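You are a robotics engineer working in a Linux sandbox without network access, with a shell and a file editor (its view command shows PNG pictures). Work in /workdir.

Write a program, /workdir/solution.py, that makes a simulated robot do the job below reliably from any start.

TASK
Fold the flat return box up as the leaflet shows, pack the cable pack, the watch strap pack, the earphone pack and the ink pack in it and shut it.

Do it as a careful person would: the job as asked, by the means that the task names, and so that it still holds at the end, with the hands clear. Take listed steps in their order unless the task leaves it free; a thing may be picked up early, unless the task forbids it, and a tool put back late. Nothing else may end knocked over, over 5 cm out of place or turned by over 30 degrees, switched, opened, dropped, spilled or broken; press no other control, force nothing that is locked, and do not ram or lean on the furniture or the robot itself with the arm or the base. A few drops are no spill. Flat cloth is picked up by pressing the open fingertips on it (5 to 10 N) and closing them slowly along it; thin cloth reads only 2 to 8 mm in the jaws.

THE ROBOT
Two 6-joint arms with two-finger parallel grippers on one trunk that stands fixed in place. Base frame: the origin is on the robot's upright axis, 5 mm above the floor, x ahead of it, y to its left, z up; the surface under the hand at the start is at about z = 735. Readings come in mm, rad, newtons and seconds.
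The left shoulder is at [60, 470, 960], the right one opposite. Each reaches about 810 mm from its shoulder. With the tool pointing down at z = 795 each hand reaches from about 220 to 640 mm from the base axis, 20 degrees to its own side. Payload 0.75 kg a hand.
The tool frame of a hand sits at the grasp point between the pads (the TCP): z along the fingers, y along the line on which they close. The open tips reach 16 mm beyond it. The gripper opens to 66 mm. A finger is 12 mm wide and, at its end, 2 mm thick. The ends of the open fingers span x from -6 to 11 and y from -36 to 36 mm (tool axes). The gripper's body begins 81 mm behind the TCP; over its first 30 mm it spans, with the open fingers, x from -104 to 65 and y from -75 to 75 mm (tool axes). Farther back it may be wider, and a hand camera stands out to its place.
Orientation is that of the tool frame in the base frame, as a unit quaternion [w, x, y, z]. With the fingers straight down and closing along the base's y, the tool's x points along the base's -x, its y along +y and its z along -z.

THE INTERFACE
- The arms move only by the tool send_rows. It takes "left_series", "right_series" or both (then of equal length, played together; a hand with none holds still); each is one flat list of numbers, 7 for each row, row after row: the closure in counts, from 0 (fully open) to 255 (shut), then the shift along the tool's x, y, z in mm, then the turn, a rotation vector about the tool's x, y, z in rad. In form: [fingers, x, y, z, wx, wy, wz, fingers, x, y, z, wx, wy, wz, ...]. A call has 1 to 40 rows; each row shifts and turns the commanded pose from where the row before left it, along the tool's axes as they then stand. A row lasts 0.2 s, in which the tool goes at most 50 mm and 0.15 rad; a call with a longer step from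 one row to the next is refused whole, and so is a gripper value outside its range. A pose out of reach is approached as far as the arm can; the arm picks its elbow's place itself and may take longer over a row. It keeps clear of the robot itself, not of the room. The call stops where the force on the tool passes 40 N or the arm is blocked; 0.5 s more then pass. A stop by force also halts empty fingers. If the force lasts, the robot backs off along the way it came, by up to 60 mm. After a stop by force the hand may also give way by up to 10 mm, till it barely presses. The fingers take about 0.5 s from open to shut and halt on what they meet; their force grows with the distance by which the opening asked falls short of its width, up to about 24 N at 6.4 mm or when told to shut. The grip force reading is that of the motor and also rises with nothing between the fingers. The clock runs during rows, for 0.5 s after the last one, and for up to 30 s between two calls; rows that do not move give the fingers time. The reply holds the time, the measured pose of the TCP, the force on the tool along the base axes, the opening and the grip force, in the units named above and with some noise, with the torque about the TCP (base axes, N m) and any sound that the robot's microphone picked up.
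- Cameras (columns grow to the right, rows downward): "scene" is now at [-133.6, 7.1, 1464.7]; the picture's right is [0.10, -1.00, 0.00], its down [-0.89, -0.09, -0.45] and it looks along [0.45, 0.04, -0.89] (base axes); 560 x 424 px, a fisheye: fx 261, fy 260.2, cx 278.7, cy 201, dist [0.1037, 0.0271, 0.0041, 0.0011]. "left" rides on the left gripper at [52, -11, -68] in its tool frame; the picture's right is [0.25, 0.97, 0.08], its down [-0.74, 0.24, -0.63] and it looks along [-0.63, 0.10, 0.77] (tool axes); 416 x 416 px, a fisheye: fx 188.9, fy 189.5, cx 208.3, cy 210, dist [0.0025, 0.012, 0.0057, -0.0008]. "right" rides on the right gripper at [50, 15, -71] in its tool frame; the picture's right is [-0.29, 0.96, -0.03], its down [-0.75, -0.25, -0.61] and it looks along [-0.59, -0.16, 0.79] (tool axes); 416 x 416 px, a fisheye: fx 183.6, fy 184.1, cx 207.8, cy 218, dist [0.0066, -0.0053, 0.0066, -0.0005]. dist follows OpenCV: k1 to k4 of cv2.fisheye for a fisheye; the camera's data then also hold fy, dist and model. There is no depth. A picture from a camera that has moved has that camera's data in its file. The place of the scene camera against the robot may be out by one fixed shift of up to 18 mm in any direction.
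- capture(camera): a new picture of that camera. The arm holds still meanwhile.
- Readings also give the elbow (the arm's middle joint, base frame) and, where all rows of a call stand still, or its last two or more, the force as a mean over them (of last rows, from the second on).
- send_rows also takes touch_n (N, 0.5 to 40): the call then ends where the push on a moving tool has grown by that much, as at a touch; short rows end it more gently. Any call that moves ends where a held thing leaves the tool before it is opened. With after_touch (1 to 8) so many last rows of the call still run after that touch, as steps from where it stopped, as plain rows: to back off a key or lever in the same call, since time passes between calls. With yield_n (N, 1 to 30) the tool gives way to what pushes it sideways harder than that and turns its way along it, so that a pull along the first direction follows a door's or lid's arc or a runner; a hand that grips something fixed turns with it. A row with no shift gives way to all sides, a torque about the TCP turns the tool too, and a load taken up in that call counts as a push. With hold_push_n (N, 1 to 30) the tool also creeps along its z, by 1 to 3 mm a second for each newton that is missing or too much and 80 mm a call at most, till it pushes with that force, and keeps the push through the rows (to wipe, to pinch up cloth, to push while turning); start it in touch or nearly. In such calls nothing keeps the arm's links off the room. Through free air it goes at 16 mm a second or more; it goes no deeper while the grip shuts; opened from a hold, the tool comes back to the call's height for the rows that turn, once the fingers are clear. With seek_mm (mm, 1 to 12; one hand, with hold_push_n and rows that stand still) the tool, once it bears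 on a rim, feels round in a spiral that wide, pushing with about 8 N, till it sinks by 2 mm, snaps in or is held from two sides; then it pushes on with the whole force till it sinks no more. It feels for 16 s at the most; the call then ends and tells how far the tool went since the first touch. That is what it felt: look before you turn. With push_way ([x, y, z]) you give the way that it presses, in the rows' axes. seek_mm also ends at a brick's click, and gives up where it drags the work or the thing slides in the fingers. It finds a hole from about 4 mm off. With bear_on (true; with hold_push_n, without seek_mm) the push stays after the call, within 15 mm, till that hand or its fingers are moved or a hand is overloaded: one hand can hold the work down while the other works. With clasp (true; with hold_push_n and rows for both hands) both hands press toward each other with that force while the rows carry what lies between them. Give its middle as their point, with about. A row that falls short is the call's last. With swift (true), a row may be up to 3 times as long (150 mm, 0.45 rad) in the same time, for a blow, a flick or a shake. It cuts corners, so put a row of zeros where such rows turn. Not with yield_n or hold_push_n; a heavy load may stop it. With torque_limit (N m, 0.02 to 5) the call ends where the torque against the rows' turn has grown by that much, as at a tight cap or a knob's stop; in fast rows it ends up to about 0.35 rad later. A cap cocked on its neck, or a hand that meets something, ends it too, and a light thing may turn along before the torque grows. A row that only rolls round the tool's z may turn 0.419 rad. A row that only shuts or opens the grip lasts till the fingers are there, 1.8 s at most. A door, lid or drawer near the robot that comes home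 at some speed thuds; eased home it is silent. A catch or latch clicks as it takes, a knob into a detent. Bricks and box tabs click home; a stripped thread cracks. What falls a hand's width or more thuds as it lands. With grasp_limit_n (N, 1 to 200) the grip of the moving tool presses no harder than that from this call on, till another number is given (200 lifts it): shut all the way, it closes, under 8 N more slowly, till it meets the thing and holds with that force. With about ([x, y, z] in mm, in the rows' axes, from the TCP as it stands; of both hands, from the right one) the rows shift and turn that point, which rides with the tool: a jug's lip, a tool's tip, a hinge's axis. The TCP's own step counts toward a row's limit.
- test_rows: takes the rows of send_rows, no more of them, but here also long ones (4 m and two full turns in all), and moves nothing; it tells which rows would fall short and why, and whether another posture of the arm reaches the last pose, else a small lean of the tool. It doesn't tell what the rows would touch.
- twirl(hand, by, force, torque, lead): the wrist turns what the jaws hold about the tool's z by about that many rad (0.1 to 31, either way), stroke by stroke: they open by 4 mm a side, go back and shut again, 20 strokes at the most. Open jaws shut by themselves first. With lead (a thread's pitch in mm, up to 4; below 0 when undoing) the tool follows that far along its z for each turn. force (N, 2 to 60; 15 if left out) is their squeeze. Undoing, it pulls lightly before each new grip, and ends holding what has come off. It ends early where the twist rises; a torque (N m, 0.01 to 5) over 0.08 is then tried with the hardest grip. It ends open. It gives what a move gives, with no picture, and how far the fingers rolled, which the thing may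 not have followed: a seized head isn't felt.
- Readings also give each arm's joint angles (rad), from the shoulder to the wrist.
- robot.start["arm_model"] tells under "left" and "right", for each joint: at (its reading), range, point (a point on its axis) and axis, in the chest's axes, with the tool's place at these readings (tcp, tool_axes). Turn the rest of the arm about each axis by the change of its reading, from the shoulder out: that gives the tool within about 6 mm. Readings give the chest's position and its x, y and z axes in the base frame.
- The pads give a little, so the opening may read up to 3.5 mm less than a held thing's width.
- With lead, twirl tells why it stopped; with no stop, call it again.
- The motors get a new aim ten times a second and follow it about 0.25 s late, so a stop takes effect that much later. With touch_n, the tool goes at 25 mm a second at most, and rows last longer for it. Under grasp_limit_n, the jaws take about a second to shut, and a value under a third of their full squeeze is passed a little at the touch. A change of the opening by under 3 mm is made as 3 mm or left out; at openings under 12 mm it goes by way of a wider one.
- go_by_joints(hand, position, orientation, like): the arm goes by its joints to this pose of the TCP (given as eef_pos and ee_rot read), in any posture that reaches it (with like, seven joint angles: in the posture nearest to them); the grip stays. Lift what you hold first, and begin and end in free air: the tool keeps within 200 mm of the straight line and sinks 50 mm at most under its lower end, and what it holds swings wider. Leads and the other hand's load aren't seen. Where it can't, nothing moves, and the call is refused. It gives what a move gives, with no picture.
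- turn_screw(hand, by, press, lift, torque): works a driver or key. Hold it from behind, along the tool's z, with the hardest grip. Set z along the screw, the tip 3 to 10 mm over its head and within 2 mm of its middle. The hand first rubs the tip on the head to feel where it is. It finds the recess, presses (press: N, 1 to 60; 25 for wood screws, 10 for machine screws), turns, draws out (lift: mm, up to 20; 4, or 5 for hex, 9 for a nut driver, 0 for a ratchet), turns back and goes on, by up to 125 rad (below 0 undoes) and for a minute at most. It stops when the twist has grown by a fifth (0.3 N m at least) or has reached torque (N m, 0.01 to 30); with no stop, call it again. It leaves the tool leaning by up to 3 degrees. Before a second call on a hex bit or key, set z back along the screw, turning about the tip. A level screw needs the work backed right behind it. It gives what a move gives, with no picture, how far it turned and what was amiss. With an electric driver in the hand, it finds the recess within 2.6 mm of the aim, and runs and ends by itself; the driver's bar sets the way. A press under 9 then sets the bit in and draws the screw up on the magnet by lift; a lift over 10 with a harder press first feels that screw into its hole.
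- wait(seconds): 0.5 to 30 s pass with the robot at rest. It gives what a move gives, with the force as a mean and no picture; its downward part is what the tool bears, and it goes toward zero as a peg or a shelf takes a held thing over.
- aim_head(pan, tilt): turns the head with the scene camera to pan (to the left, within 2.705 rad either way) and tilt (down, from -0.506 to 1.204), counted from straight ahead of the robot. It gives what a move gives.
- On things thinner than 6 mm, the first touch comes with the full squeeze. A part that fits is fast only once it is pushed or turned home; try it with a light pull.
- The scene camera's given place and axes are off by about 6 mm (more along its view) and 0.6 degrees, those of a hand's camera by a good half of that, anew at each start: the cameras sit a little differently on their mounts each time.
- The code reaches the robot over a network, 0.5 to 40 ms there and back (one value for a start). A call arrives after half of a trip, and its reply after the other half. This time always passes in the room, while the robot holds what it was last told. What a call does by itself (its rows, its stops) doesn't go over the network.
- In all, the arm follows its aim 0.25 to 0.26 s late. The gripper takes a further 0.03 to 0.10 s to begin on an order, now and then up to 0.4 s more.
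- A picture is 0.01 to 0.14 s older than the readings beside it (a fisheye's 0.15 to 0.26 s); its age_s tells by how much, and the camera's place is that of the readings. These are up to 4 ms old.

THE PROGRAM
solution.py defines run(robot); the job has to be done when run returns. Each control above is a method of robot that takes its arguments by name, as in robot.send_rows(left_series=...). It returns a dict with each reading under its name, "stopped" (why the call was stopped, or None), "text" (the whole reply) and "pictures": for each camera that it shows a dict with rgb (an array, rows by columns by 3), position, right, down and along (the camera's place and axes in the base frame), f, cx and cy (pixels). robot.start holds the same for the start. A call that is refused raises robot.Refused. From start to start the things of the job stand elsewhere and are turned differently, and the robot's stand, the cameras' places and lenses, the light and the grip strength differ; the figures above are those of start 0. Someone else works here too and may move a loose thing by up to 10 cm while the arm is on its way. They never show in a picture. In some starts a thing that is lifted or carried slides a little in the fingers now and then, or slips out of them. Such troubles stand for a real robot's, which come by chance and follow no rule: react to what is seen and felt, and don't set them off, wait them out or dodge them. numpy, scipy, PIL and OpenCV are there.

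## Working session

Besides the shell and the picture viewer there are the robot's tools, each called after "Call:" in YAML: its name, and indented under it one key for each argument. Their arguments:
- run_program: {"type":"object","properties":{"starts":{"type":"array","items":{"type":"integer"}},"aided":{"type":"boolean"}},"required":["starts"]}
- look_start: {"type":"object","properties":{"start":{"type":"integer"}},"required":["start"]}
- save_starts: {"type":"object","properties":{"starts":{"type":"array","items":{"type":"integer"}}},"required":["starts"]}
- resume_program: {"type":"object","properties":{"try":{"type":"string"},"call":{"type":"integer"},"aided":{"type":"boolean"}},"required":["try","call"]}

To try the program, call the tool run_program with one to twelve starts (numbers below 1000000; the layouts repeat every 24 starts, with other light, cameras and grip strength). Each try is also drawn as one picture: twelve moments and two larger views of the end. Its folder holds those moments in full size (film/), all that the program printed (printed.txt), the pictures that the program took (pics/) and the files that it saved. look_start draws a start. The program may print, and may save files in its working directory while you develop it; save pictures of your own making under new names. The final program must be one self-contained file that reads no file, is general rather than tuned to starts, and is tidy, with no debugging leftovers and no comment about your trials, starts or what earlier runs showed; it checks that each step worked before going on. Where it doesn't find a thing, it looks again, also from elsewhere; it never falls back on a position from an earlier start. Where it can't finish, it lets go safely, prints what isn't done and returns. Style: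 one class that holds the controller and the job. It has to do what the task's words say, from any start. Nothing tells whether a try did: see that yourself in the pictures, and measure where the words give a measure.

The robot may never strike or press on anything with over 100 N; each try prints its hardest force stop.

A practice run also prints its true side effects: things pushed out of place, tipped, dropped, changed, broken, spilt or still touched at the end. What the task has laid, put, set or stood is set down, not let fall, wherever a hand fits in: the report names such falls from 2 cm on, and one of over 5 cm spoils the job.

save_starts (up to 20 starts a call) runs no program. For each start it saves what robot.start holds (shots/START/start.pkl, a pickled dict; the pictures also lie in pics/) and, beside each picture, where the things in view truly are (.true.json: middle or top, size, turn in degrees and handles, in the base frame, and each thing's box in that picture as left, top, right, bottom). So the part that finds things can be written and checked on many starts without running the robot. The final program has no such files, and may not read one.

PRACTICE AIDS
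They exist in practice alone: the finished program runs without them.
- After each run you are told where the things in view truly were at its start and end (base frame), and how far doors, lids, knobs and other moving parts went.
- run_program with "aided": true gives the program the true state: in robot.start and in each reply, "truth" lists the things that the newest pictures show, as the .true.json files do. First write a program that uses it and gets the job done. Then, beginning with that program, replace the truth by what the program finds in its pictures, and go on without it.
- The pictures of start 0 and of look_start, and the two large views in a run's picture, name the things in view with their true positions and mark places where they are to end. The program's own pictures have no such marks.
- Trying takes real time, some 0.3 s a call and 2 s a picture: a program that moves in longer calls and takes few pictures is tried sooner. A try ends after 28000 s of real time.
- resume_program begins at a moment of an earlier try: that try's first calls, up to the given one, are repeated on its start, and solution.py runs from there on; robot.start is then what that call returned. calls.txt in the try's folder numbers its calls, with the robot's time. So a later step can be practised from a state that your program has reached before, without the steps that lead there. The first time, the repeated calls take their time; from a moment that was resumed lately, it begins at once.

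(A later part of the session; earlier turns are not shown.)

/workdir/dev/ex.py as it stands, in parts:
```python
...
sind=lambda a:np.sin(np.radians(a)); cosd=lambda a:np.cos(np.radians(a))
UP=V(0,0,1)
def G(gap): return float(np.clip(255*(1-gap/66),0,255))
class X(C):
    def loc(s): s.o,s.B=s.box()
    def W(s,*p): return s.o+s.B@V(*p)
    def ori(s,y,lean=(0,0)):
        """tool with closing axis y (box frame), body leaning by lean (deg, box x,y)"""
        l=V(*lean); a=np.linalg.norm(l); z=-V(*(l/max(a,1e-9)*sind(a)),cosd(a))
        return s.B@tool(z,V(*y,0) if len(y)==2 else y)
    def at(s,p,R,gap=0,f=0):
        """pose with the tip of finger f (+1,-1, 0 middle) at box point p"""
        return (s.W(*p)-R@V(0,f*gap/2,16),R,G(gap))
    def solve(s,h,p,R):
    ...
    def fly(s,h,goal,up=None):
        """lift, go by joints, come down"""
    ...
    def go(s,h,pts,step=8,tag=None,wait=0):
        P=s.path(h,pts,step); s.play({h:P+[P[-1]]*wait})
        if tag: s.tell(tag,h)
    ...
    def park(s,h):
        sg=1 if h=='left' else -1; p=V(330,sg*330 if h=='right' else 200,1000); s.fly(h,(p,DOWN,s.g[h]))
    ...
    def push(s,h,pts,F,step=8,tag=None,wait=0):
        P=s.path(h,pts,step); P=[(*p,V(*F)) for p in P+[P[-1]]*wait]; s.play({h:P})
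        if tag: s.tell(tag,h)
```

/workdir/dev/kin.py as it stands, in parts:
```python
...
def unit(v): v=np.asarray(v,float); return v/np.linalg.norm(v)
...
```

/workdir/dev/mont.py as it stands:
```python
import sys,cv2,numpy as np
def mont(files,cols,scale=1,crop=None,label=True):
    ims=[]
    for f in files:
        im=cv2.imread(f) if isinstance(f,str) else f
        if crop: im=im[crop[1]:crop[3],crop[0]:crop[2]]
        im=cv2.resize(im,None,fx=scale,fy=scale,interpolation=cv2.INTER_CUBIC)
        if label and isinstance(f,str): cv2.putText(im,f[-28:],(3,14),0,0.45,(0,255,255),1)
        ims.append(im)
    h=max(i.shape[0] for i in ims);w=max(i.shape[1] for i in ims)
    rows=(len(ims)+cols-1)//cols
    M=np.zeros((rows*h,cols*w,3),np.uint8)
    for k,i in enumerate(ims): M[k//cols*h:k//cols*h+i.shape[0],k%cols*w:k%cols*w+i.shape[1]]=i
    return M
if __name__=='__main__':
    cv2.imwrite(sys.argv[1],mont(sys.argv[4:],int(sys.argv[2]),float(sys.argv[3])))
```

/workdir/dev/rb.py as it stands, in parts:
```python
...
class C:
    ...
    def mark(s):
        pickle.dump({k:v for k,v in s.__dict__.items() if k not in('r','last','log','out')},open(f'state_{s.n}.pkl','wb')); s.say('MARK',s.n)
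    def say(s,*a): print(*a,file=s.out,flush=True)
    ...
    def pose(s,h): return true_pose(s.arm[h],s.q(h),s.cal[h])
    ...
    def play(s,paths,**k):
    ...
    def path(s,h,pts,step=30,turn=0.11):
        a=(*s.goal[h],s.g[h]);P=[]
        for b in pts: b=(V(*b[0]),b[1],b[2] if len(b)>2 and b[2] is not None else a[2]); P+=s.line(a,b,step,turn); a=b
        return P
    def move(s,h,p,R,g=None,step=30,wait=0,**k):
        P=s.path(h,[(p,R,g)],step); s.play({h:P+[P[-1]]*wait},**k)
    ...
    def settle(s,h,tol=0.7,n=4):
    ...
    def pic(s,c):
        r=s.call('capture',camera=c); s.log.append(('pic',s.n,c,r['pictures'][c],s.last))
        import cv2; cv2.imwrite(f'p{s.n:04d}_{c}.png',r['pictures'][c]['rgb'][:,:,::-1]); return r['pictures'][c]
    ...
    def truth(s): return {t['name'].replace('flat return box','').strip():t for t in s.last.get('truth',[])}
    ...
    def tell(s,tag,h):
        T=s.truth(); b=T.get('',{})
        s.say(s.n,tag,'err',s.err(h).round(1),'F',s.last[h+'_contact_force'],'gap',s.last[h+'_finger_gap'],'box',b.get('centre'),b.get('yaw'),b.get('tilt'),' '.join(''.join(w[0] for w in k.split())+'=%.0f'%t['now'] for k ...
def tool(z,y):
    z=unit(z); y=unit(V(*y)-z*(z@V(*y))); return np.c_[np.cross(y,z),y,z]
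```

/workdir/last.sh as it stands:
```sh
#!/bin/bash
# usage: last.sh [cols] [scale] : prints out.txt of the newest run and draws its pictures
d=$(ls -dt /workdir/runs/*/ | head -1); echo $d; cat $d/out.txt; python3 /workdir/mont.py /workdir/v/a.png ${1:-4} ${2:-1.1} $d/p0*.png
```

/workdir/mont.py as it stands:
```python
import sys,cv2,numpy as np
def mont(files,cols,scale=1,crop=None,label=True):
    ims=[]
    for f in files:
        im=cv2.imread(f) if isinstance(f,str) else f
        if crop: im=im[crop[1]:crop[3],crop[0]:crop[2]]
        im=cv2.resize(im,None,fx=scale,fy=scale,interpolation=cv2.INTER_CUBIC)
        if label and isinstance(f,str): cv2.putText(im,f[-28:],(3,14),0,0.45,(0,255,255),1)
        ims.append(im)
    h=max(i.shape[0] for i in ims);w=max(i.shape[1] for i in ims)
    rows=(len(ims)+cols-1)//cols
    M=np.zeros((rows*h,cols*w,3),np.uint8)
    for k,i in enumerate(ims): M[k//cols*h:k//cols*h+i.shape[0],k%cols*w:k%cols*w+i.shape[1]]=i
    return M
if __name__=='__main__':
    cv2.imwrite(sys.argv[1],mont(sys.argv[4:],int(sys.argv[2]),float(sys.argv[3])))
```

```bash
cd /workdir; ./last.sh 6 .8 2>&1 | grep -v '^ \|Trace'
```

```text
/workdir/runs/023_start4/
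(30, 30) 0
15 press ff=0.1 err [0.7 0.  0.2] F [-4.0, -4.6, 17.2] gap 65.5 box [316.0, -119.0, 736.0] -89.0 0 
16 g58 ff=6.0 err [0.8 0.4 0.1] F [-2.2, -2.2, 18.1] gap 60.5 box [316.0, -119.0, 736.0] -89.0 0 
17 g50 ff=6.2 err [0.7 0.4 0.2] F [-3.3, -3.9, 17.8] gap 52.4 box [316.0, -119.0, 736.0] -89.0 0 
18 g42 ff=5.9 err [0.7 0.6 0.2] F [-2.8, -2.0, 17.4] gap 44.2 box [316.0, -119.0, 736.0] -89.0 0 
19 w ff=5.6 err [0.7 0.6 0.2] F [-2.8, -2.7, 17.0] gap 44.0 box [316.0, -119.0, 736.0] -89.0 0 
(30, 30) 25
26 press ff=0.1 err [ 1.  -2.7  0.7] F [-4.6, -2.5, 20.3] gap 65.8 box [316.0, -119.0, 736.0] -89.0 0 
27 g58 ff=4.9 err [ 1.  -1.3  0.7] F [-4.2, -3.2, 19.5] gap 59.4 box [317.0, -120.0, 736.0] -89.0 0 
28 g50 ff=5.4 err [ 1.2 -0.9  0.7] F [-2.9, -0.7, 18.4] gap 52.1 box [317.0, -120.0, 736.0] -89.0 0 
29 g42 ff=6.1 err [ 1.3 -0.4  0.5] F [-1.9, 0.7, 18.8] gap 43.7 box [317.0, -121.0, 736.0] -89.0 0 
30 w ff=5.4 err [ 1.3 -0.4  0.5] F [-3.1, 0.0, 19.1] gap 43.7 box [317.0, -121.0, 736.0] -89.0 0 
(30, 30) -25
38 press ff=0.1 err [-1.2  0.9  3.5] F [-4.4, -6.2, 25.6] gap 66.1 box [317.0, -121.0, 736.0] -89.0 0 
39 g58 ff=6.4 err [-0.8  1.   3.5] F [-4.6, -7.0, 25.4] gap 59.9 box [317.0, -121.0, 736.0] -89.0 0 
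40 g50 ff=7.2 err [-0.5  1.3  3.6] F [-3.7, -6.7, 24.4] gap 52.1 box [317.0, -121.0, 736.0] -89.0 0 
41 g42 ff=6.5 err [-0.2  1.5  3.6] F [-4.6, -6.7, 25.7] gap 44.2 box [317.0, -121.0, 736.0] -89.0 0 
42 w ff=5.5 err [-0.1  1.5  3.6] F [-2.8, -5.0, 25.4] gap 43.7 box [317.0, -121.0, 736.0] -89.0 0 
(200, 30) 0
49 press ff=0.0 err [-1.2 -0.9 -0.2] F [-1.7, -0.3, 24.9] gap 65.5 box [317.0, -121.0, 736.0] -89.0 0 
50 g58 ff=5.8 err [-1.6 -1.2 -0.1] F [0.2, -0.3, 26.7] gap 59.6 box [317.0, -121.0, 736.0] -89.0 0 
51 g50 ff=0.6 err [-1.6 -2.6 -0. ] F [-2.4, -1.2, 26.1] gap 49.8 box [317.0, -121.0, 736.0] -89.0 0 
52 g42 ff=11.9 err [-1.7 -3.3 -0.1] F [-0.8, -2.3, 25.5] gap 45.1 box [317.0, -121.0, 736.0] -89.0 0 
53 w ff=11.9 err [-1.7 -3.3 -0.1] F [-2.2, -2.1, 25.4] gap 45.1 box [317.0, -121.0, 736.0] -89.0 0 
61 press ff=25.9 err [-1.6 -3.4  3.6] F [-4.8, -6.6, 24.2] gap 0.0 box [317.0, -120.0, 736.0] -89.0 0 
62 30,30 ff=25.8 err [-6.5  7.3  3.7] F [1.0, 7.7, 11.1] gap 0.0 box [313.0, -139.0, 736.0] -88.0 0 
63 60,30 ff=25.5 err [-6.3  9.6  3.7] F [0.9, 7.3, 8.0] gap 0.0 box [314.0, -166.0, 736.0] -87.0 0 
64 30,30 ff=25.6 err [ 1.4 -9.2  3.5] F [-7.6, -11.3, 25.9] gap 0.0 box [322.0, -155.0, 736.0] -87.0 0 
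65 30,0 ff=25.6 err [ 8.1 -7.2  3.9] F [5.2, 2.0, 6.9] gap 0.0 box [300.0, -153.0, 736.0] -87.0 0 
66 30,30 ff=26.0 err [-9.8  3.3  3.6] F [-9.6, -8.6, 24.1] gap 0.0 box [312.0, -142.0, 736.0] -87.0 0 
74 press ff=25.5 err [-0.1 -2.   0.1] F [-6.0, -6.9, 21.3] gap 0.0 box [312.0, -142.0, 736.0] -87.0 0 
75 30,30 ff=25.4 err [-6.3  4.1  0.2] F [2.3, 4.7, 3.5] gap 0.0 box [308.0, -165.0, 736.0] -86.0 0 
76 60,30 ff=26.1 err [-6.6  5.1  0.2] F [1.4, 5.0, 8.4] gap 0.0 box [310.0, -193.0, 736.0] -86.0 0 
77 30,30 ff=26.0 err [  3.4 -10.    0.3] F [-4.2, -10.7, 21.7] gap 0.0 box [318.0, -178.0, 736.0] -86.0 0 
78 30,0 ff=25.6 err [ 7.7 -6.   0.4] F [6.2, 0.4, 7.9] gap 0.0 box [294.0, -175.0, 736.0] -87.0 0 
79 30,30 ff=25.9 err [-9.6  2.1 -0. ] F [-11.9, -6.1, 23.8] gap 0.0 box [306.0, -166.0, 736.0] -86.0 0 
[ WARN:0@0.010] global loadsave.cpp:275 findDecoder imread_('/workdir/runs/023_start4//p0*.png'): can't open/read file: check file path/integrity
cv2.error: OpenCV(4.12.0) /io/opencv/modules/imgproc/src/resize.cpp:4208: error: (-215:Assertion failed) !ssize.empty() in function 'resize'
```

```bash
cd /workdir; cat >> dev/ex.py <<'E'
    def tip(s,h,f=0):
        p,R=s.pose(h); return s.B.T@(p+R@V(0,f*s.last[h+'_finger_gap']/2,16)-s.o)
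    def toward(s,h,xy,lean):
        d=s.B.T@(s.arm[h].pt[0]-s.W(*xy,0)); return unit(d[:2])*lean
    def hold(s,h,xy,lean=35,f=20,z=2.5):
        l=s.toward(h,xy,lean) if np.isscalar(lean) else V(*lean); y=V(-l[1],l[0])
        R=min((s.ori(y,l),s.ori(-y,l)),key=lambda R:abs(s.solve(h,*s.at((*xy,z),R)[:2])[0][5]))
        s.fly(h,s.at((*xy,z+10),R)); s.settle(h,1.5,2)
        P=s.path(h,[s.at((*xy,z),R)],4); s.play({h:P+[(*P[-1],-UP*f*k) for k in(.3,.6,1)]}); s.tell('hold',h); s.loc()
    def lift(s,h,dz=90):
        p,R=s.goal[h]; s.play({h:[(p,R,s.g[h]),(p+UP*4,R,s.g[h])]+s.path(h,[(p+UP*dz,R,None)],25)})
    def side(s,h,p,out,lean=(0,0)):
        return min((1,-1),key=lambda f:abs(s.solve(h,*s.at(p,s.ori(f*out,lean))[:2])[0][5]))
    def flick(s,h,hinge,out,L,to=64,pre=16,lean=(0,0),f=None):
        hinge=V(*hinge,0); out=V(*out,0); f=f or s.side(h,hinge,out); R=s.ori(f*out,out[:2]*6+lean); P=lambda r,z:s.at(hinge+out*r+UP*z,R,66,f)
        s.fly(h,P(L+4,6)); s.settle(h,1,2)
        s.push(h,[P(L+4,-.5)],-UP*3,3,'dn'); z=s.tip(h,f)[2]; s.say('   tip',s.tip(h,f)); o=s.B@out
        s.play({h:[P(L+3,z+.5),P(L,z+.5),(*P(L,z+.5),-o*4),(*P(L,z+.5),-o*6),(*P(L,z),-o*6-UP*5)]}); s.tell('in',h); s.say('   tip',s.tip(h,f))
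        rad=lambda a:o*cosd(a)+UP*sind(a)
        s.play({h:[(*P(L,z),-o*pre*.7),(*P(L,z),-o*pre)]+[(*P(L*cosd(a),z+L*sind(a)),-rad(a)*pre*min(1,1.4-a/60)+3*rad(a+90)) for a in np.arange(8,to+1,8)]}); s.tell('flick',h); s.say('   tip',s.tip(h,f))
        s.go(h,[P((L+3)*cosd(to-10),(L+3)*sind(to-10)),P(L+6,25)],8,'rel'); s.loc()
        return f
    def sweep(s,h,hinge,out,pts,f,tag='sweep',lean=(0,0),gap=66):
        hinge=V(*hinge,0); out=V(*out,0)
        s.go(h,[s.at(hinge+out*r+UP*z,s.ori(f*out,out[:2]*t+lean),gap,f) for r,z,t in pts],6,tag); s.say('   tip',s.tip(h,f))
def arc(r,angs,t): return [(r*cosd(a),1.5+r*sind(a),t) for a in angs]
E
cat > solution.py <<'E'
import sys; sys.path.insert(0,'/workdir/dev')
from ex import *
def run(robot):
    c=X(robot,state=('016_start4',8)); h='right'
    c.lift(h); c.loc(); c.hold('left',(-60,0))
    f=c.flick(h,(86.5,0),(1,0),45)
    if c.truth()['right side']['now']<10: return
    c.sweep(h,(86.5,0),(1,0),[(50,5,10),(42,5,10),(33,12,10),(20,23,10),(0,32,10)]+arc(32,(105,120,135,145),10),f)
    c.sweep(h,(86.5,0),(1,0),arc(32,(155,),10),f);c.sweep(h,(86.5,0),(1,0),arc(32,(165,),10),f)
    c.sweep(h,(86.5,0),(1,0),arc(35,(140,120,100,80,60),10),f); c.lift(h,60); c.lift('left'); c.loc(); c.pic(h); c.mark()
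    c.park('left')
    R=c.ori((f,0),(12,0)); c.fly(h,c.at((92,0,22),R,30)); c.move(h,*c.goal[h],255,wait=2); c.tell('grip',h)
    p,R=c.goal[h]; pl=c.B.T@(p-c.o)+UP*2; Rl=c.B.T@R
    for x,y,a in((320,-200,-89),(330,-200,-110),(350,-200,-135),(380,-200,-160),(400,-170,-165)):
        c.go(h,[(V(x,y,c.o[2])+Rz(a)@pl,Rz(a)@Rl,None)],15,f'drag {x},{y},{a}')
    c.move(h,*c.goal[h],G(30),wait=1); c.lift(h); c.loc(); c.pic(h); c.pic('scene'); c.tell('end',h); c.mark()
E
```

```text
(no output)
```

Call:
resume_program:
  try: "016_start4"
  call: 8
  aided: true

```text
start 4: the program ran to its end; ended at 73 s after 31 calls; force stops 0; side effects: none; picture: runs/024_start4/film.png
truly, at the start (base frame, mm): flat return box middle [315.0, -120.0, 736.0], turned -89.0 degrees; cable pack middle [302.0, 94.0, 747.0], turned -144.0 degrees; flat return box inside top [317.0, -120.0, 737.0], turned -89.0 degrees; watch strap pack middle [304.0, 173.0, 747.0], turned -143.0 degrees; earphone pack middle [401.0, 96.0, 748.0], turned 105.0 degrees; ink pack middle [413.0, 186.0, 748.0], turned 105.0 degrees; flat return box back wall middle [407.0, -119.0, 736.0], turned to -0.0 degrees (shut 90.0, open 0.0); flat return box right side middle [317.0, -229.0, 736.0], turned to 0.0 degrees (shut 90.0, open 0.0); flat return box front wall middle [223.0, -121.0, 736.0], turned to -0.0 degrees (shut 90.0, open 0.0); flat return box left side middle [314.0, -11.0, 736.0], turned to 0.0 degrees (shut 90.0, open 0.0); flat return box wall top middle [198.0, -122.0, 736.0], turned to -0.0 degrees (shut 90.0, open 0.0); flat return box right back ear middle [408.0, -227.0, 736.0], turned to 0.0 degrees (shut 90.0, open 0.0); flat return box right front ear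 middle [223.0, -230.0, 736.0], turned to -0.0 degrees (shut 90.0, open 0.0); flat return box left back ear middle [405.0, -10.0, 736.0], turned to 0.0 degrees (shut 90.0, open 0.0); flat return box inner wall middle [172.0, -122.0, 736.0], turned to 0.0 degrees (shut 90.0, open 0.0); flat return box left front ear middle [219.0, -12.0, 736.0], turned to -0.0 degrees (shut 90.0, open 0.0)
truly, at the end (base frame, mm): flat return box middle [400.0, -170.0, 736.0], turned -165.0 degrees; cable pack middle [302.0, 94.0, 747.0], turned -144.0 degrees; flat return box inside top [400.0, -171.0, 737.0], turned -165.0 degrees; watch strap pack middle [304.0, 173.0, 747.0], turned -143.0 degrees; earphone pack middle [401.0, 96.0, 748.0], turned 105.0 degrees; ink pack middle [413.0, 186.0, 748.0], turned 105.0 degrees; flat return box right side middle [311.0, -193.0, 758.0], turned to 77.3 degrees (shut 90.0, open 0.0); flat return box right back ear middle [328.0, -282.0, 756.0], turned to -16.2 degrees (shut 90.0, open 0.0); flat return box right front ear middle [280.0, -105.0, 756.0], turned to -16.2 degrees (shut 90.0, open 0.0); flat return box back wall middle [424.0, -259.0, 736.0], turned to -0.0 degrees (shut 90.0, open 0.0); flat return box front wall middle [376.0, -81.0, 736.0], turned to 0.0 degrees (shut 90.0, open 0.0); flat return box wall top middle [370.0, -56.0, 736.0], turned to -0.0 degrees (shut 90.0, open 0.0); flat return box inner wall middle [363.0, -32.0, 736.0], turned to -0.0 degrees (shut 90.0, open 0.0); flat return box right lid wing middle [351.0, -370.0, 736.0], turned to 0.0 degrees (shut 90.0, open 0.0); flat return box lid middle [446.0, -342.0, 736.0], turned to 0.0 degrees (shut 90.0, open 0.0); flat return box left side middle [505.0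, -142.0, 736.0], turned to 0.0 degrees (shut 90.0, open 0.0)
truly, parts that move: flat return box back wall turns from 90 (shut) to 0 (open) degrees: -0 at the start, -0.2 to 0.3 on the way, -0 at the end; flat return box right side turns from 90 (shut) to 0 (open) degrees: 0 at the start, 0 to 148.1 on the way, 77.3 at the end; flat return box front wall turns from 90 (shut) to 0 (open) degrees: -0 at the start, -0 to -0 on the way, 0 at the end; flat return box left side turns from 90 (shut) to 0 (open) degrees: 0 at the start, 0 to 0 on the way, 0 at the end; flat return box wall top turns from 90 (shut) to 0 (open) degrees: -0 at the start, -0 to -0 on the way, -0 at the end; flat return box right back ear turns from 90 (shut) to 0 (open) degrees: 0 at the start, -29.3 to 0 on the way, -16.2 at the end; flat return box right front ear turns from 90 (shut) to 0 (open) degrees: -0 at the start, -29.3 to -0 on the way, -16.2 at the end; flat return box left back ear turns from 90 (shut) to 0 (open) degrees: 0 at the start, 0 to 0 on the way, 0 at the end
```

```bash
cd /workdir; sed -i 's|\$d/p0\*.png$|$d/p0*.png 2>/dev/null|' last.sh; ./last.sh 3 1.1
```

```text
/workdir/runs/024_start4/
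13 hold err [ 2.9 -1.8  5.1] F [-1.4, -0.3, 21.4] gap 0.0 box [318.0, -123.0, 736.0] -89.0 0 
17 dn err [-1.1 -0.8 -0.4] F [-1.9, -1.3, 6.0] gap 66.1 box [318.0, -123.0, 736.0] -89.0 0 
   tip [136.47  -1.23  -0.72]
18 in err [ 0.4 -3.5 -0.5] F [-5.7, -13.8, 16.5] gap 66.1 box [318.0, -123.0, 736.0] -89.0 0 
   tip [135.12  -0.67  -0.99]
19 flick err [ 0.9 -4.6 -2.5] F [-2.1, -8.2, 2.8] gap 66.1 box [318.0, -123.0, 736.0] -89.0 0 rs=57
   tip [110.93   0.15  37.29]
20 rel err [0.8 0.1 0.6] F [0.3, 0.5, 1.5] gap 66.1 box [318.0, -123.0, 736.0] -89.0 0 rs=24
21 sweep err [ 4.2 -4.9  1.1] F [-4.9, -7.9, 10.1] gap 66.1 box [318.0, -123.0, 736.0] -89.0 0 rbe=-4 rfe=-4 rs=137
   tip [65.52  3.94 21.19]
22 sweep err [ 4.5 -5.7  3.9] F [-7.3, -9.7, 17.9] gap 66.1 box [318.0, -123.0, 736.0] -89.0 0 rbe=-15 rfe=-15 rs=143
   tip [63.5   4.18 19.12]
23 sweep err [ 4.7 -6.   6.8] F [-8.7, -13.8, 25.6] gap 66.1 box [318.0, -123.0, 736.0] -89.0 0 rbe=-29 rfe=-29 rs=148
   tip [61.88  4.3  16.82]
24 sweep err [1.9 0.6 1. ] F [3.4, 2.0, -1.7] gap 66.1 box [318.0, -123.0, 736.0] -89.0 0 rbe=-16 rfe=-16 rs=77
   tip [103.43   2.04  32.8 ]
MARK 27
30 grip err [ 1.2 -1.1  0.2] F [1.0, 1.3, 8.2] gap 2.0 box [318.0, -124.0, 736.0] -89.0 0 rbe=-16 rfe=-16 rs=77
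31 drag 320,-200,-89 err [0.7 2.5 2.1] F [2.9, 1.9, -2.9] gap 1.7 box [320.0, -198.0, 738.0] -89.0 1 rbe=-16 rfe=-16 rs=77
32 drag 330,-200,-110 err [1.5 0.4 2. ] F [2.4, 1.4, -1.7] gap 1.7 box [329.0, -199.0, 738.0] -109.0 1 rbe=-16 rfe=-16 rs=77
33 drag 350,-200,-135 err [1.3 2.6 1.8] F [2.1, 0.9, -0.8] gap 1.7 box [350.0, -196.0, 738.0] -135.0 1 rbe=-16 rfe=-16 rs=76
34 drag 380,-200,-160 err [ 0.5  0.1 -0.3] F [-1.9, -2.9, 0.8] gap 1.7 box [379.0, -198.0, 737.0] -160.0 0 rbe=-16 rfe=-16 rs=77
35 drag 400,-170,-165 err [ 0.4 -1.5 -1.3] F [-2.2, -2.5, 0.3] gap 1.7 box [400.0, -170.0, 736.0] -165.0 0 rbe=-16 rfe=-16 rs=78
39 end err [ 1.6 -0.2  0.2] F [0.3, 0.4, -2.8] gap 29.7 box [400.0, -170.0, 736.0] -165.0 0 rbe=-16 rfe=-16 rs=77
MARK 39
```

```bash
cd /workdir; cat >> dev/ex.py <<'E'
class Y(X):
    def park(s,h):
        sg=1 if h=='left' else -1; p=V(350,-400 if h=='right' else 220,940); s.fly(h,(p,DOWN,s.g[h]))
    def carry(s,h,p,out,lean,sites):
        out=V(*out,0); f=s.side(h,p,out,out[:2]*lean); R=s.ori(f*out,out[:2]*lean); s.fly(h,s.at(p,R,30)); s.move(h,*s.goal[h],255,wait=2); s.tell('grip',h)
        p,R=s.goal[h]; pl=s.B.T@(p-s.o)+UP*2; Rl=s.B.T@R
        s.go(h,[(V(x,y,s.o[2])+Rz(a)@pl,Rz(a)@Rl,None) for x,y,a in sites],15,'carry')
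        s.move(h,*s.goal[h],G(30),wait=1); s.lift(h); s.loc()
    def now(s,k): return s.truth()[k]['now']
    def ear(s,h,sx,sy,sig,shut=9,r=34):
        u=V(sx*cosd(sig),0,sind(sig)); n=V(-sx*sind(sig),0,cosd(sig)); root=V(sx*86.5,sy*65.6,1.5)+u*25
        out=V(sx,0,0); lean=out[:2]*(90-sig); f=s.side(h,root,out,lean); R=s.ori(f*out,lean)
        def P(e,gap,rr=r,dz=0): return s.at(root+rr*(cosd(e)*V(0,sy,0)+sind(e)*n)+u*dz,R,gap,-f)
        s.fly(h,P(-35,50,dz=35)); s.go(h,[P(-35,50)]+[P(e,50) for e in range(-20,125,20)],8,'swing'); s.pic(h)
        mid=root-V(0,sy*r*.85,0)
        for gap in (30,20,13,shut): s.go(h,[s.at(mid-n*1.5,R,gap,f)],5,f'pinch{gap}')
        s.pic(h)
        s.go(h,[s.at(mid-n*6,R,40,f)]+[P(e,50) for e in (120,100,80,60,45)]+[P(45,50,dz=60)],8,'back'); s.loc()
E
cat > solution.py <<'E'
import sys; sys.path.insert(0,'/workdir/dev')
from ex import *
def run(robot):
    c=Y(robot,state=('024_start4',27)); c.park('left')
    c.carry('right',(92,0,22),(1,0),12,[(350,-130,-95)])
    c.hold('right',(40,0),(30,0)); h='left'
    f=c.flick(h,(-86.5,0),(-1,0),45)
    if c.now('left side')<10: return
    c.sweep(h,(-86.5,0),(-1,0),[(50,5,15),(42,5,15),(33,12,15),(20,23,15),(0,32,15)]+arc(32,(105,120,135,145),15),f)
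    c.sweep(h,(-86.5,0),(-1,0),arc(35,(120,100,80,60),15),f); c.lift(h,60); c.loc(); c.pic(h); c.mark()
    c.ear(h,-1,-1,c.now('left side')); c.pic(h); c.lift('right'); c.park('right'); c.pic('scene'); c.mark()
    c.hold('left',(-40,0),(-30,0)); c.ear('right',1,-1,c.now('right side')); c.pic('right'); c.lift('left'); c.park('left'); c.pic('scene'); c.mark()
E
```

```text
(no output)
```

Call:
resume_program:
  try: "024_start4"
  call: 27
  aided: true

```text
start 4: the program crashed; ended at 136 s after 37 calls; force stops 1, the hardest at 40 N; side effects: flat box left front ear is still touched; picture: runs/025_start4/film.png
truly, at the start (base frame, mm): flat return box middle [315.0, -120.0, 736.0], turned -89.0 degrees; cable pack middle [302.0, 94.0, 747.0], turned -144.0 degrees; flat return box inside top [317.0, -120.0, 737.0], turned -89.0 degrees; watch strap pack middle [304.0, 173.0, 747.0], turned -143.0 degrees; earphone pack middle [401.0, 96.0, 748.0], turned 105.0 degrees; ink pack middle [413.0, 186.0, 748.0], turned 105.0 degrees; flat return box back wall middle [407.0, -119.0, 736.0], turned to -0.0 degrees (shut 90.0, open 0.0); flat return box right side middle [317.0, -229.0, 736.0], turned to 0.0 degrees (shut 90.0, open 0.0); flat return box front wall middle [223.0, -121.0, 736.0], turned to -0.0 degrees (shut 90.0, open 0.0); flat return box left side middle [314.0, -11.0, 736.0], turned to 0.0 degrees (shut 90.0, open 0.0); flat return box wall top middle [198.0, -122.0, 736.0], turned to -0.0 degrees (shut 90.0, open 0.0); flat return box right back ear middle [408.0, -227.0, 736.0], turned to 0.0 degrees (shut 90.0, open 0.0); flat return box right front ear middle [223.0, -230.0, 736.0], turned to -0.0 degrees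 (shut 90.0, open 0.0); flat return box left back ear middle [405.0, -10.0, 736.0], turned to 0.0 degrees (shut 90.0, open 0.0); flat return box inner wall middle [172.0, -122.0, 736.0], turned to 0.0 degrees (shut 90.0, open 0.0); flat return box left front ear middle [219.0, -12.0, 736.0], turned to -0.0 degrees (shut 90.0, open 0.0)
truly, at the end (base frame, mm): flat return box middle [325.0, -222.0, 800.0], turned -147.0 degrees; cable pack middle [302.0, 94.0, 747.0], turned -144.0 degrees; flat return box inside top [326.0, -223.0, 802.0], turned -147.0 degrees; watch strap pack middle [304.0, 173.0, 747.0], turned -143.0 degrees; earphone pack middle [401.0, 96.0, 748.0], turned 105.0 degrees; ink pack middle [413.0, 186.0, 748.0], turned 105.0 degrees; flat return box left front ear middle [358.0, -96.0, 763.0], turned to -34.7 degrees (shut 90.0, open 0.0); flat return box right lid wing middle [331.0, -401.0, 903.0], turned to 1.0 degrees (shut 90.0, open 0.0); flat return box left side middle [388.0, -165.0, 814.0], turned to 98.4 degrees (shut 90.0, open 0.0); flat return box lid middle [412.0, -344.0, 896.0], turned to -2.1 degrees (shut 90.0, open 0.0); flat return box lid flap middle [453.0, -402.0, 938.0], turned to -0.0 degrees (shut 90.0, open 0.0); flat return box front wall middle [280.0, -159.0, 752.0], turned to 15.2 degrees (shut 90.0, open 0.0); flat return box wall top middle [266.0, -139.0, 744.0], turned to 8.2 degrees (shut 90.0, open 0.0); flat return box inner wall middle [252.0, -117.0, 742.0], turned to 7.3 degrees (shut 90.0, open 0.0); flat return box right back ear middle [281.0, -326.0, 873.0], turned to -13.6 degrees (shut 90.0, open 0.0); flat return box back wall middle [369.0, -284.0, 852.0], turned to -2.5 degrees (shut 90.0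, open 0.0)
truly, parts that move: flat return box back wall turns from 90 (shut) to 0 (open) degrees: -0 at the start, -2.6 to 2 on the way, -2.5 at the end; flat return box right side turns from 90 (shut) to 0 (open) degrees: 0 at the start, 0 to 148.1 on the way, 77.9 at the end; flat return box front wall turns from 90 (shut) to 0 (open) degrees: -0 at the start, -8 to 15.2 on the way, 15.2 at the end; flat return box left side turns from 90 (shut) to 0 (open) degrees: 0 at the start, 0 to 136.3 on the way, 98.4 at the end; flat return box wall top turns from 90 (shut) to 0 (open) degrees: -0 at the start, -0.7 to 9.5 on the way, 8.2 at the end; flat return box right back ear turns from 90 (shut) to 0 (open) degrees: 0 at the start, -29.3 to 0 on the way, -13.6 at the end; flat return box right front ear turns from 90 (shut) to 0 (open) degrees: -0 at the start, -29.3 to -0 on the way, -16 at the end; flat return box left back ear turns from 90 (shut) to 0 (open) degrees: 0 at the start, -2.6 to 0.1 on the way, -1 at the end
Traceback (most recent call last):
  File "solution.py", line 12, in run
    c.hold('left',(-40,0),(-30,0)); c.ear('right',1,-1,c.now('right side')); c.pic('right'); c.lift('left'); c.park('left'); c.pic('scene'); c.mark()
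                                                       ~~~~~^^^^^^^^^^^^^^
  File "/workdir/dev/ex.py", line 104, in now
    def now(s,k): return s.truth()[k]['now']
                         ~~~~~~~~~^^^
KeyError: 'right side'
```

```bash
cd /workdir; ./last.sh 5 .9
```

```text
/workdir/runs/025_start4/
30 grip err [ 1.1 -0.9  0.3] F [0.4, 0.8, 2.1] gap 1.7 box [318.0, -124.0, 736.0] -89.0 0 rbe=-16 rfe=-16 rs=78
31 carry err [-3.1 -0.2 -0.5] F [-2.7, -1.8, 0.4] gap 1.7 box [345.0, -131.0, 737.0] -95.0 0 rbe=-16 rfe=-16 rs=78
36 hold err [-0.8  1.2  0.6] F [-0.2, 1.7, 17.1] gap 0.0 box [345.0, -131.0, 736.0] -95.0 0 rbe=-16 rfe=-16 rs=77
40 dn err [-2.9  1.2 -0.1] F [-5.1, 8.0, 8.6] gap 66.1 box [345.0, -131.0, 736.0] -95.0 0 rbe=-16 rfe=-16 rs=77
   tip [-136.66   -3.35   -0.36]
41 in err [ 0.5 -0.7  0. ] F [-2.2, 11.3, 8.8] gap 66.1 box [345.0, -131.0, 736.0] -95.0 0 rbe=-16 rfe=-16 rs=77
   tip [-130.99    0.13   -0.19]
42 flick err [-0.2  1.2 -1.5] F [-5.0, 14.0, 6.0] gap 66.1 box [345.0, -133.0, 736.0] -94.0 0 ls=59 rbe=-16 rfe=-16 rs=77
   tip [-107.45   -0.94   38.56]
43 rel err [ 4.2 -0.5  0.6] F [4.8, -7.3, -2.5] gap 66.1 box [345.0, -133.0, 736.0] -94.0 0 ls=26 rbe=-16 rfe=-16 rs=77
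44 sweep err [5.6 5.  1.4] F [-6.9, 15.5, 5.8] gap 66.1 box [346.0, -133.0, 736.0] -94.0 0 lbe=-3 lfe=-3 ls=136 rbe=-16 rfe=-16 rs=77
   tip [-65.96   4.86  21.48]
45 sweep err [1.4 0.2 1.1] F [4.8, -7.5, -2.3] gap 66.1 box [346.0, -133.0, 736.0] -94.0 0 lbe=-1 lfe=-1 ls=69 rbe=-16 rfe=-16 rs=77
   tip [-104.33    1.13   32.91]
MARK 47
49 swing err [-33.5  -4.9  -2.4] F [-16.9, 23.4, 12.6] gap 48.2 box [353.0, -139.0, 738.0] -93.0 2 bw=2 fw=-8 iw=1 lbe=-1 lfe=25 ls=109 rbe=-16 rfe=-16 rs=78 wt=5
51 pinch30 err [-35.3  -4.9  -2.4] F [-17.6, 23.8, 14.4] gap 27.7 box [360.0, -143.0, 738.0] -96.0 2 bw=2 fw=-8 iw=1 lbe=-1 lfe=25 ls=109 rbe=-16 rfe=-16 rs=78 wt=5
52 pinch20 err [-34.2 -11.5   0.2] F [-8.8, 2.3, 4.1] gap 19.3 box [361.0, -144.0, 738.0] -96.0 1 bw=2 fw=-6 iw=1 lbe=-1 lfe=24 ls=105 rbe=-16 rfe=-16 rs=77 wt=3
53 pinch13 err [-32.  -14.5   2.2] F [-4.8, -2.1, 1.6] gap 13.2 box [362.0, -144.0, 737.0] -98.0 1 bw=1 fw=-4 iw=1 lbe=-1 lfe=24 ls=103 rbe=-16 rfe=-16 rs=77 wt=3
54 pinch9 err [-15.6  -8.5   3.4] F [-2.2, -3.8, 0.8] gap 8.1 box [368.0, -145.0, 737.0] -105.0 1 bw=1 fw=-2 iw=1 lbe=-1 lfe=24 ls=99 rbe=-16 rfe=-16 rs=77 wt=2
   >> stopped in row 20 (left hand): the arm was blocked (hand on something outside); the commanded pose is now the measured one
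56 back err [0. 0. 0.] F [0.5, 0.2, -0.9] gap 50.1 box [345.0, -124.0, 742.0] -97.0 4 bw=1 fw=1 iw=1 lbe=-1 lfe=2 ls=92 rbe=-14 rfe=-16 rs=78 wt=-1
MARK 60
   >> stopped in row 6 (left hand): the force on the tool passed its limit at 40 N (the readings are from after the stop); the commanded pose is now the measured one
64 hold err [0. 0. 0.] F [0.9, 2.0, 2.3] gap 0.0 box [325.0, -222.0, 800.0] -147.0 35 bw=-2 fw=15 iw=7 lfe=-35 ls=98 l=-2 rbe=-14 rlw=1 wt=8
```

```bash
cd /workdir; cat >> dev/ex.py <<'E'
    def ear(s,h,sx,sy,sig,to=162,r=40,depth=13):
        u=V(sx*cosd(sig),0,sind(sig)); n=V(-sx*sind(sig),0,cosd(sig)); root=V(sx*86.5,sy*65.6,1.5)+u*(43-depth)
        def P(e,gap,f,dz=0):
            d=cosd(e)*V(0,sy,0)+sind(e)*n; R=s.B@tool(-u,f*np.cross(u,d)); return (*s.at(root+r*d+u*dz,R)[:2],G(gap))
        f=min((1,-1),key=lambda f:abs(s.solve(h,*P(to/2,0,f)[:2])[0][5]))
        s.fly(h,P(0,40,f,30)); s.settle(h,1,2); s.go(h,[P(0,40,f)]); s.go(h,[P(0,0,f)],wait=2,tag='grip')
        s.go(h,[P(e,0,f) for e in np.linspace(0,90,7)],tag='90'); s.go(h,[P(e,0,f) for e in np.linspace(90,to,6)],tag='end'); s.pic(h)
        s.go(h,[P(e,0,f) for e in np.linspace(to,90,6)],tag='90'); s.go(h,[P(90,30,f)],wait=1); s.go(h,[P(90,30,f,70)],20,'up'); s.loc()
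E
cat > solution.py <<'E'
import sys; sys.path.insert(0,'/workdir/dev')
from ex import *
def run(robot):
    c=Y(robot,state=('025_start4',47)); h='left'; c.lift('right'); c.hold('right',(40,60),(30,10),12)
    c.ear(h,-1,-1,75); c.pic(h); c.lift('right'); c.park('right'); c.pic('scene'); c.mark()
    c.hold('left',(-40,60),(-30,0),12); c.ear('right',1,-1,75); c.pic('right'); c.lift('left'); c.park('left'); c.pic('scene'); c.mark()
    c.carry('right',(92,10,22),(1,0),12,[(350,-170,-110),(360,-170,-165)]); c.pic('right'); c.mark()
E
```

```text
(no output)
```

Call:
resume_program:
  try: "025_start4"
  call: 47
  aided: true

```text
start 4: the program ran to its end; ended at 203 s after 47 calls; force stops 0; side effects: none; picture: runs/026_start4/film.png
truly, at the start (base frame, mm): flat return box middle [315.0, -120.0, 736.0], turned -89.0 degrees; cable pack middle [302.0, 94.0, 747.0], turned -144.0 degrees; flat return box inside top [317.0, -120.0, 737.0], turned -89.0 degrees; watch strap pack middle [304.0, 173.0, 747.0], turned -143.0 degrees; earphone pack middle [401.0, 96.0, 748.0], turned 105.0 degrees; ink pack middle [413.0, 186.0, 748.0], turned 105.0 degrees; flat return box back wall middle [407.0, -119.0, 736.0], turned to -0.0 degrees (shut 90.0, open 0.0); flat return box right side middle [317.0, -229.0, 736.0], turned to 0.0 degrees (shut 90.0, open 0.0); flat return box front wall middle [223.0, -121.0, 736.0], turned to -0.0 degrees (shut 90.0, open 0.0); flat return box left side middle [314.0, -11.0, 736.0], turned to 0.0 degrees (shut 90.0, open 0.0); flat return box wall top middle [198.0, -122.0, 736.0], turned to -0.0 degrees (shut 90.0, open 0.0); flat return box right back ear middle [408.0, -227.0, 736.0], turned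 to 0.0 degrees (shut 90.0, open 0.0); flat return box right front ear middle [223.0, -230.0, 736.0], turned to -0.0 degrees (shut 90.0, open 0.0); flat return box left back ear middle [405.0, -10.0, 736.0], turned to 0.0 degrees (shut 90.0, open 0.0); flat return box inner wall middle [172.0, -122.0, 736.0], turned to 0.0 degrees (shut 90.0, open 0.0); flat return box left front ear middle [219.0, -12.0, 736.0], turned to -0.0 degrees (shut 90.0, open 0.0)
truly, at the end (base frame, mm): flat return box middle [363.0, -169.0, 736.0], turned -165.0 degrees; cable pack middle [302.0, 94.0, 747.0], turned -144.0 degrees; flat return box inside top [364.0, -170.0, 737.0], turned -165.0 degrees; watch strap pack middle [304.0, 173.0, 747.0], turned -143.0 degrees; earphone pack middle [401.0, 96.0, 748.0], turned 105.0 degrees; ink pack middle [413.0, 186.0, 748.0], turned 105.0 degrees; flat return box right side middle [275.0, -193.0, 758.0], turned to 77.6 degrees (shut 90.0, open 0.0); flat return box right front ear middle [284.0, -119.0, 764.0], turned to 83.4 degrees (shut 90.0, open 0.0); flat return box right back ear middle [293.0, -282.0, 756.0], turned to -16.0 degrees (shut 90.0, open 0.0); flat return box back wall middle [388.0, -257.0, 736.0], turned to -0.0 degrees (shut 90.0, open 0.0); flat return box front wall middle [339.0, -80.0, 736.0], turned to 0.0 degrees (shut 90.0, open 0.0); flat return box wall top middle [332.0, -55.0, 736.0], turned to -0.0 degrees (shut 90.0, open 0.0); flat return box left front ear middle [411.0, -84.0, 767.0], turned to 83.8 degrees (shut 90.0, open 0.0); flat return box right lid wing middle [316.0, -369.0, 736.0], turned to 0.0 degrees (shut 90.0, open 0.0); goods tray middle [359.0, 134.0, 740.0], turned 91.0 degrees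; flat return box left side middle [454.0, -143.0, 757.0], turned to 69.0 degrees (shut 90.0, open 0.0)
truly, parts that move: flat return box back wall turns from 90 (shut) to 0 (open) degrees: -0 at the start, -0 to 0.5 on the way, -0 at the end; flat return box right side turns from 90 (shut) to 0 (open) degrees: 0 at the start, 0 to 77.9 on the way, 77.6 at the end; flat return box front wall turns from 90 (shut) to 0 (open) degrees: -0 at the start, -0 to 0.1 on the way, 0 at the end; flat return box left side turns from 90 (shut) to 0 (open) degrees: 0 at the start, 0 to 136.3 on the way, 69 at the end; flat return box wall top turns from 90 (shut) to 0 (open) degrees: -0 at the start, -0 to -0 on the way, -0 at the end; flat return box right back ear turns from 90 (shut) to 0 (open) degrees: 0 at the start, -16.2 to 0 on the way, -16 at the end; flat return box right front ear turns from 90 (shut) to 0 (open) degrees: -0 at the start, -16.2 to 160.3 on the way, 83.4 at the end; flat return box left back ear turns from 90 (shut) to 0 (open) degrees: 0 at the start, -2.6 to 0.1 on the way, -0.9 at the end
```

```bash
cd /workdir; ./last.sh 4 1
```

```text
/workdir/runs/026_start4/
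52 hold err [-1.1  1.8  0.5] F [-0.9, 0.4, 12.2] gap 0.0 box [346.0, -133.0, 736.0] -94.0 0 lbe=-1 lfe=-1 ls=69 rbe=-16 rfe=-16 rs=73
58 grip err [-1.5 -1.3  0.2] F [-2.3, 6.0, 1.4] gap 1.7 box [346.0, -133.0, 736.0] -94.0 0 ls=76 rbe=-16 rs=73
59 90 err [-1.2 -1.8  0.9] F [-1.4, 2.0, -0.7] gap 1.7 box [346.0, -133.0, 736.0] -94.0 0 lfe=88 ls=76 rbe=-16 rs=73
60 end err [ 1.  -1.3  0.3] F [3.6, -6.8, -3.0] gap 1.7 box [346.0, -133.0, 736.0] -94.0 0 lbe=-1 lfe=161 ls=75 rbe=-16 rs=73
62 90 err [ 0.4 -0.9  0.3] F [5.0, -8.0, -3.7] gap 1.7 box [346.0, -133.0, 736.0] -94.0 0 lfe=90 ls=75 rbe=-16 rs=73
64 up err [-3.2 -2.   1.4] F [3.3, -6.2, -1.8] gap 29.7 box [346.0, -133.0, 736.0] -94.0 0 lbe=-1 lfe=84 ls=69 rbe=-16 rs=73
MARK 68
72 hold err [ 0.4 -1.8  4.2] F [0.8, -2.0, 17.1] gap 0.0 box [346.0, -132.0, 736.0] -94.0 0 lbe=-1 lfe=84 ls=69 rbe=-16 rs=73
78 grip err [-0.5  0.1 -1.3] F [-1.5, -2.9, 2.7] gap 1.7 box [346.0, -132.0, 736.0] -94.0 0 lbe=-1 lfe=84 ls=69 rs=75
79 90 err [-0.3  0.6 -0.1] F [-2.4, -0.4, 0.1] gap 1.7 box [347.0, -132.0, 736.0] -94.0 0 lbe=-1 lfe=84 ls=69 rfe=89 rs=75
80 end err [-0.5  1.1 -0.8] F [-1.3, 1.1, 0.7] gap 1.7 box [346.0, -132.0, 736.0] -95.0 0 lbe=-1 lfe=84 ls=69 rbe=-16 rfe=160 rs=74
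82 90 err [-0.6  0.9 -0.4] F [1.2, 1.7, -2.7] gap 1.7 box [346.0, -132.0, 736.0] -94.0 0 lbe=-1 lfe=84 ls=69 rfe=89 rs=75
84 up err [ 2.1 -1.2 -0.8] F [0.4, 0.2, -2.5] gap 29.7 box [346.0, -132.0, 736.0] -94.0 0 lbe=-1 lfe=84 ls=69 rbe=-16 rfe=84 rs=75
MARK 88
90 grip err [1.1 1.3 1. ] F [2.0, 1.3, 0.6] gap 1.7 box [346.0, -131.0, 736.0] -94.0 0 lfe=84 ls=69 rbe=-16 rfe=83 rs=77
91 carry err [ 4.  -0.3 -0.8] F [-2.2, -5.2, 8.4] gap 1.7 box [363.0, -169.0, 736.0] -165.0 0 lfe=84 ls=69 rbe=-16 rfe=83 rs=78
MARK 94
```

View /workdir/v/a.png

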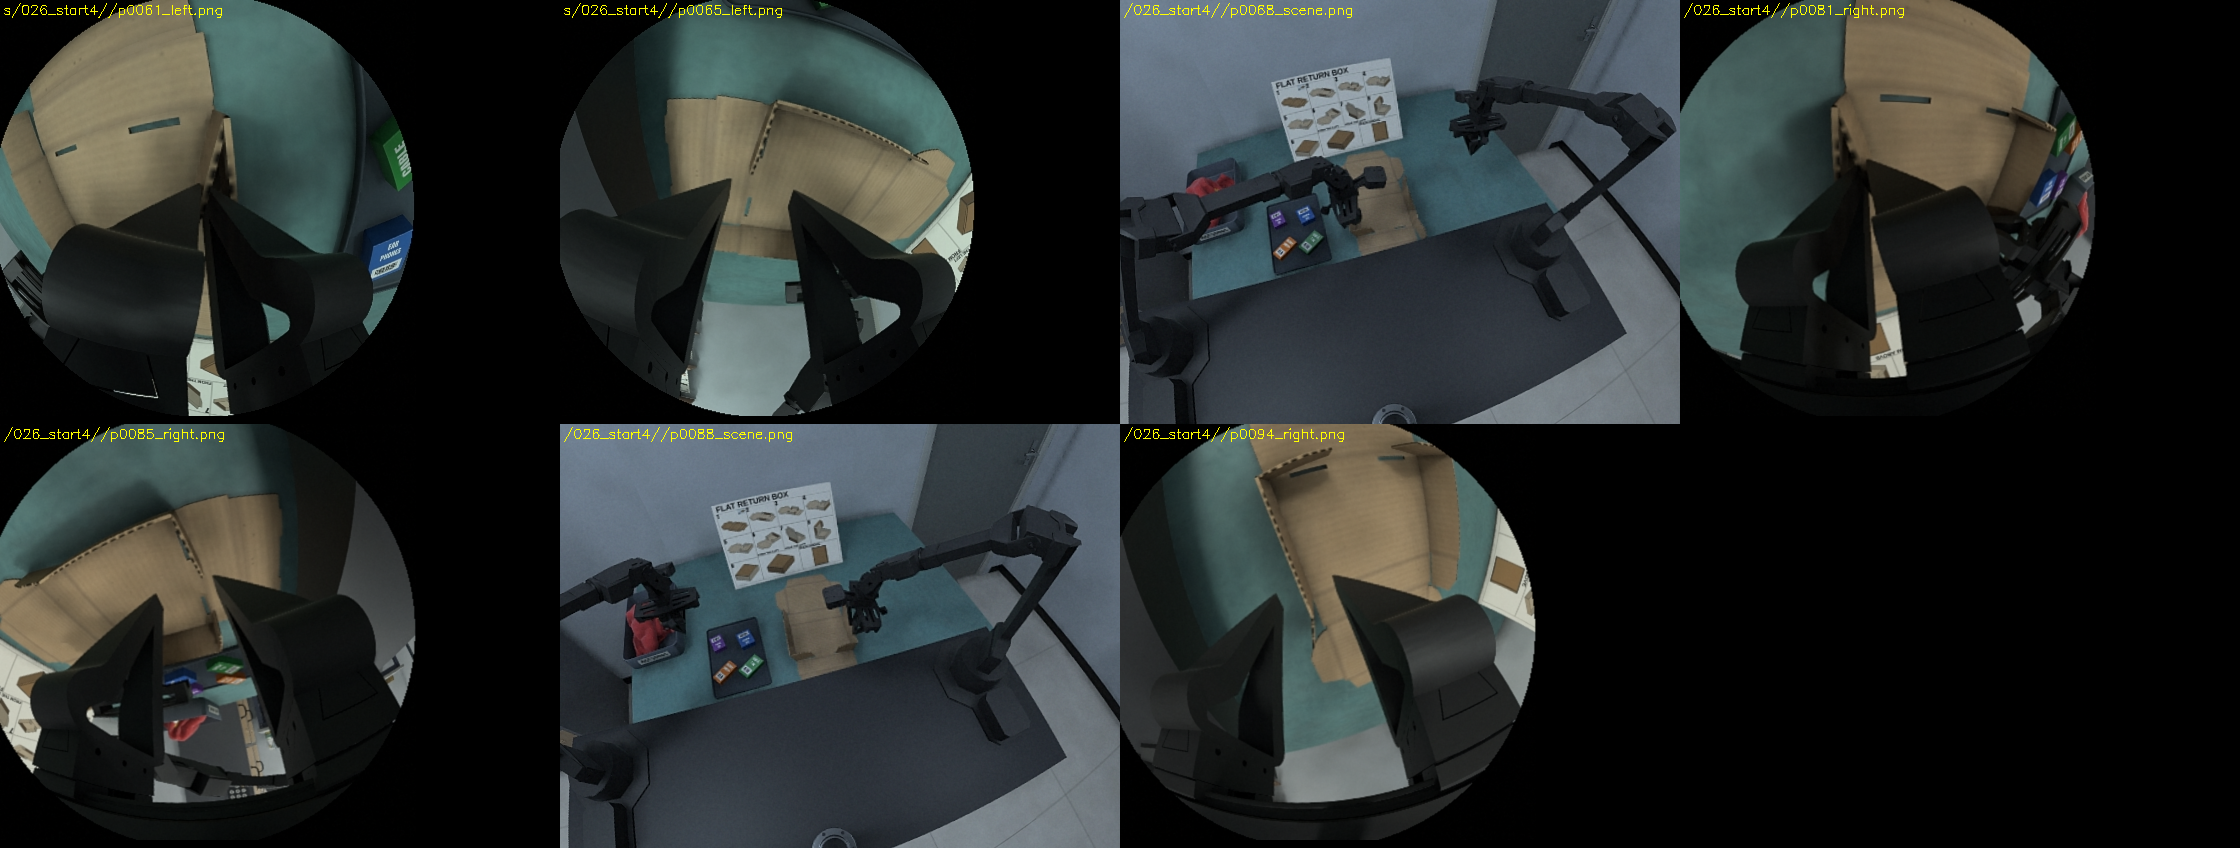

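```bash
cd /workdir; cat > solution.py <<'E'
import sys; sys.path.insert(0,'/workdir/dev')
from ex import *
def run(robot):
    c=Y(robot,state=('026_start4',94)); h='left'; c.pic('scene'); c.loc(); c.hold('right',(0,10),(0,40),16); c.mark()
    f=c.flick(h,(0,-69),(0,-1),96.5,to=32,pre=7)
    c.pic(h)
    a=c.now('front wall')
    if a<8: return
    c.sweep(h,(0,-69),(0,-1),[(104,5,20),(94,5,20)],f)
    for A in((20,),(35,),(50,),(65,),(80,),(90,),(100,)):
        c.sweep(h,(0,-69),(0,-1),[(92*cosd(a),1.5+97*sind(a)-14,25) for a in A],f)
    c.pic(h); c.pic('right'); c.mark()
    for r,z in((-28,75),(-38,66),(-45,55)):
        c.sweep(h,(0,-69),(0,-1),[(r,z,25)],f)
    c.pic(h); c.pic('right'); c.mark()
E
```

```text
(no output)
```

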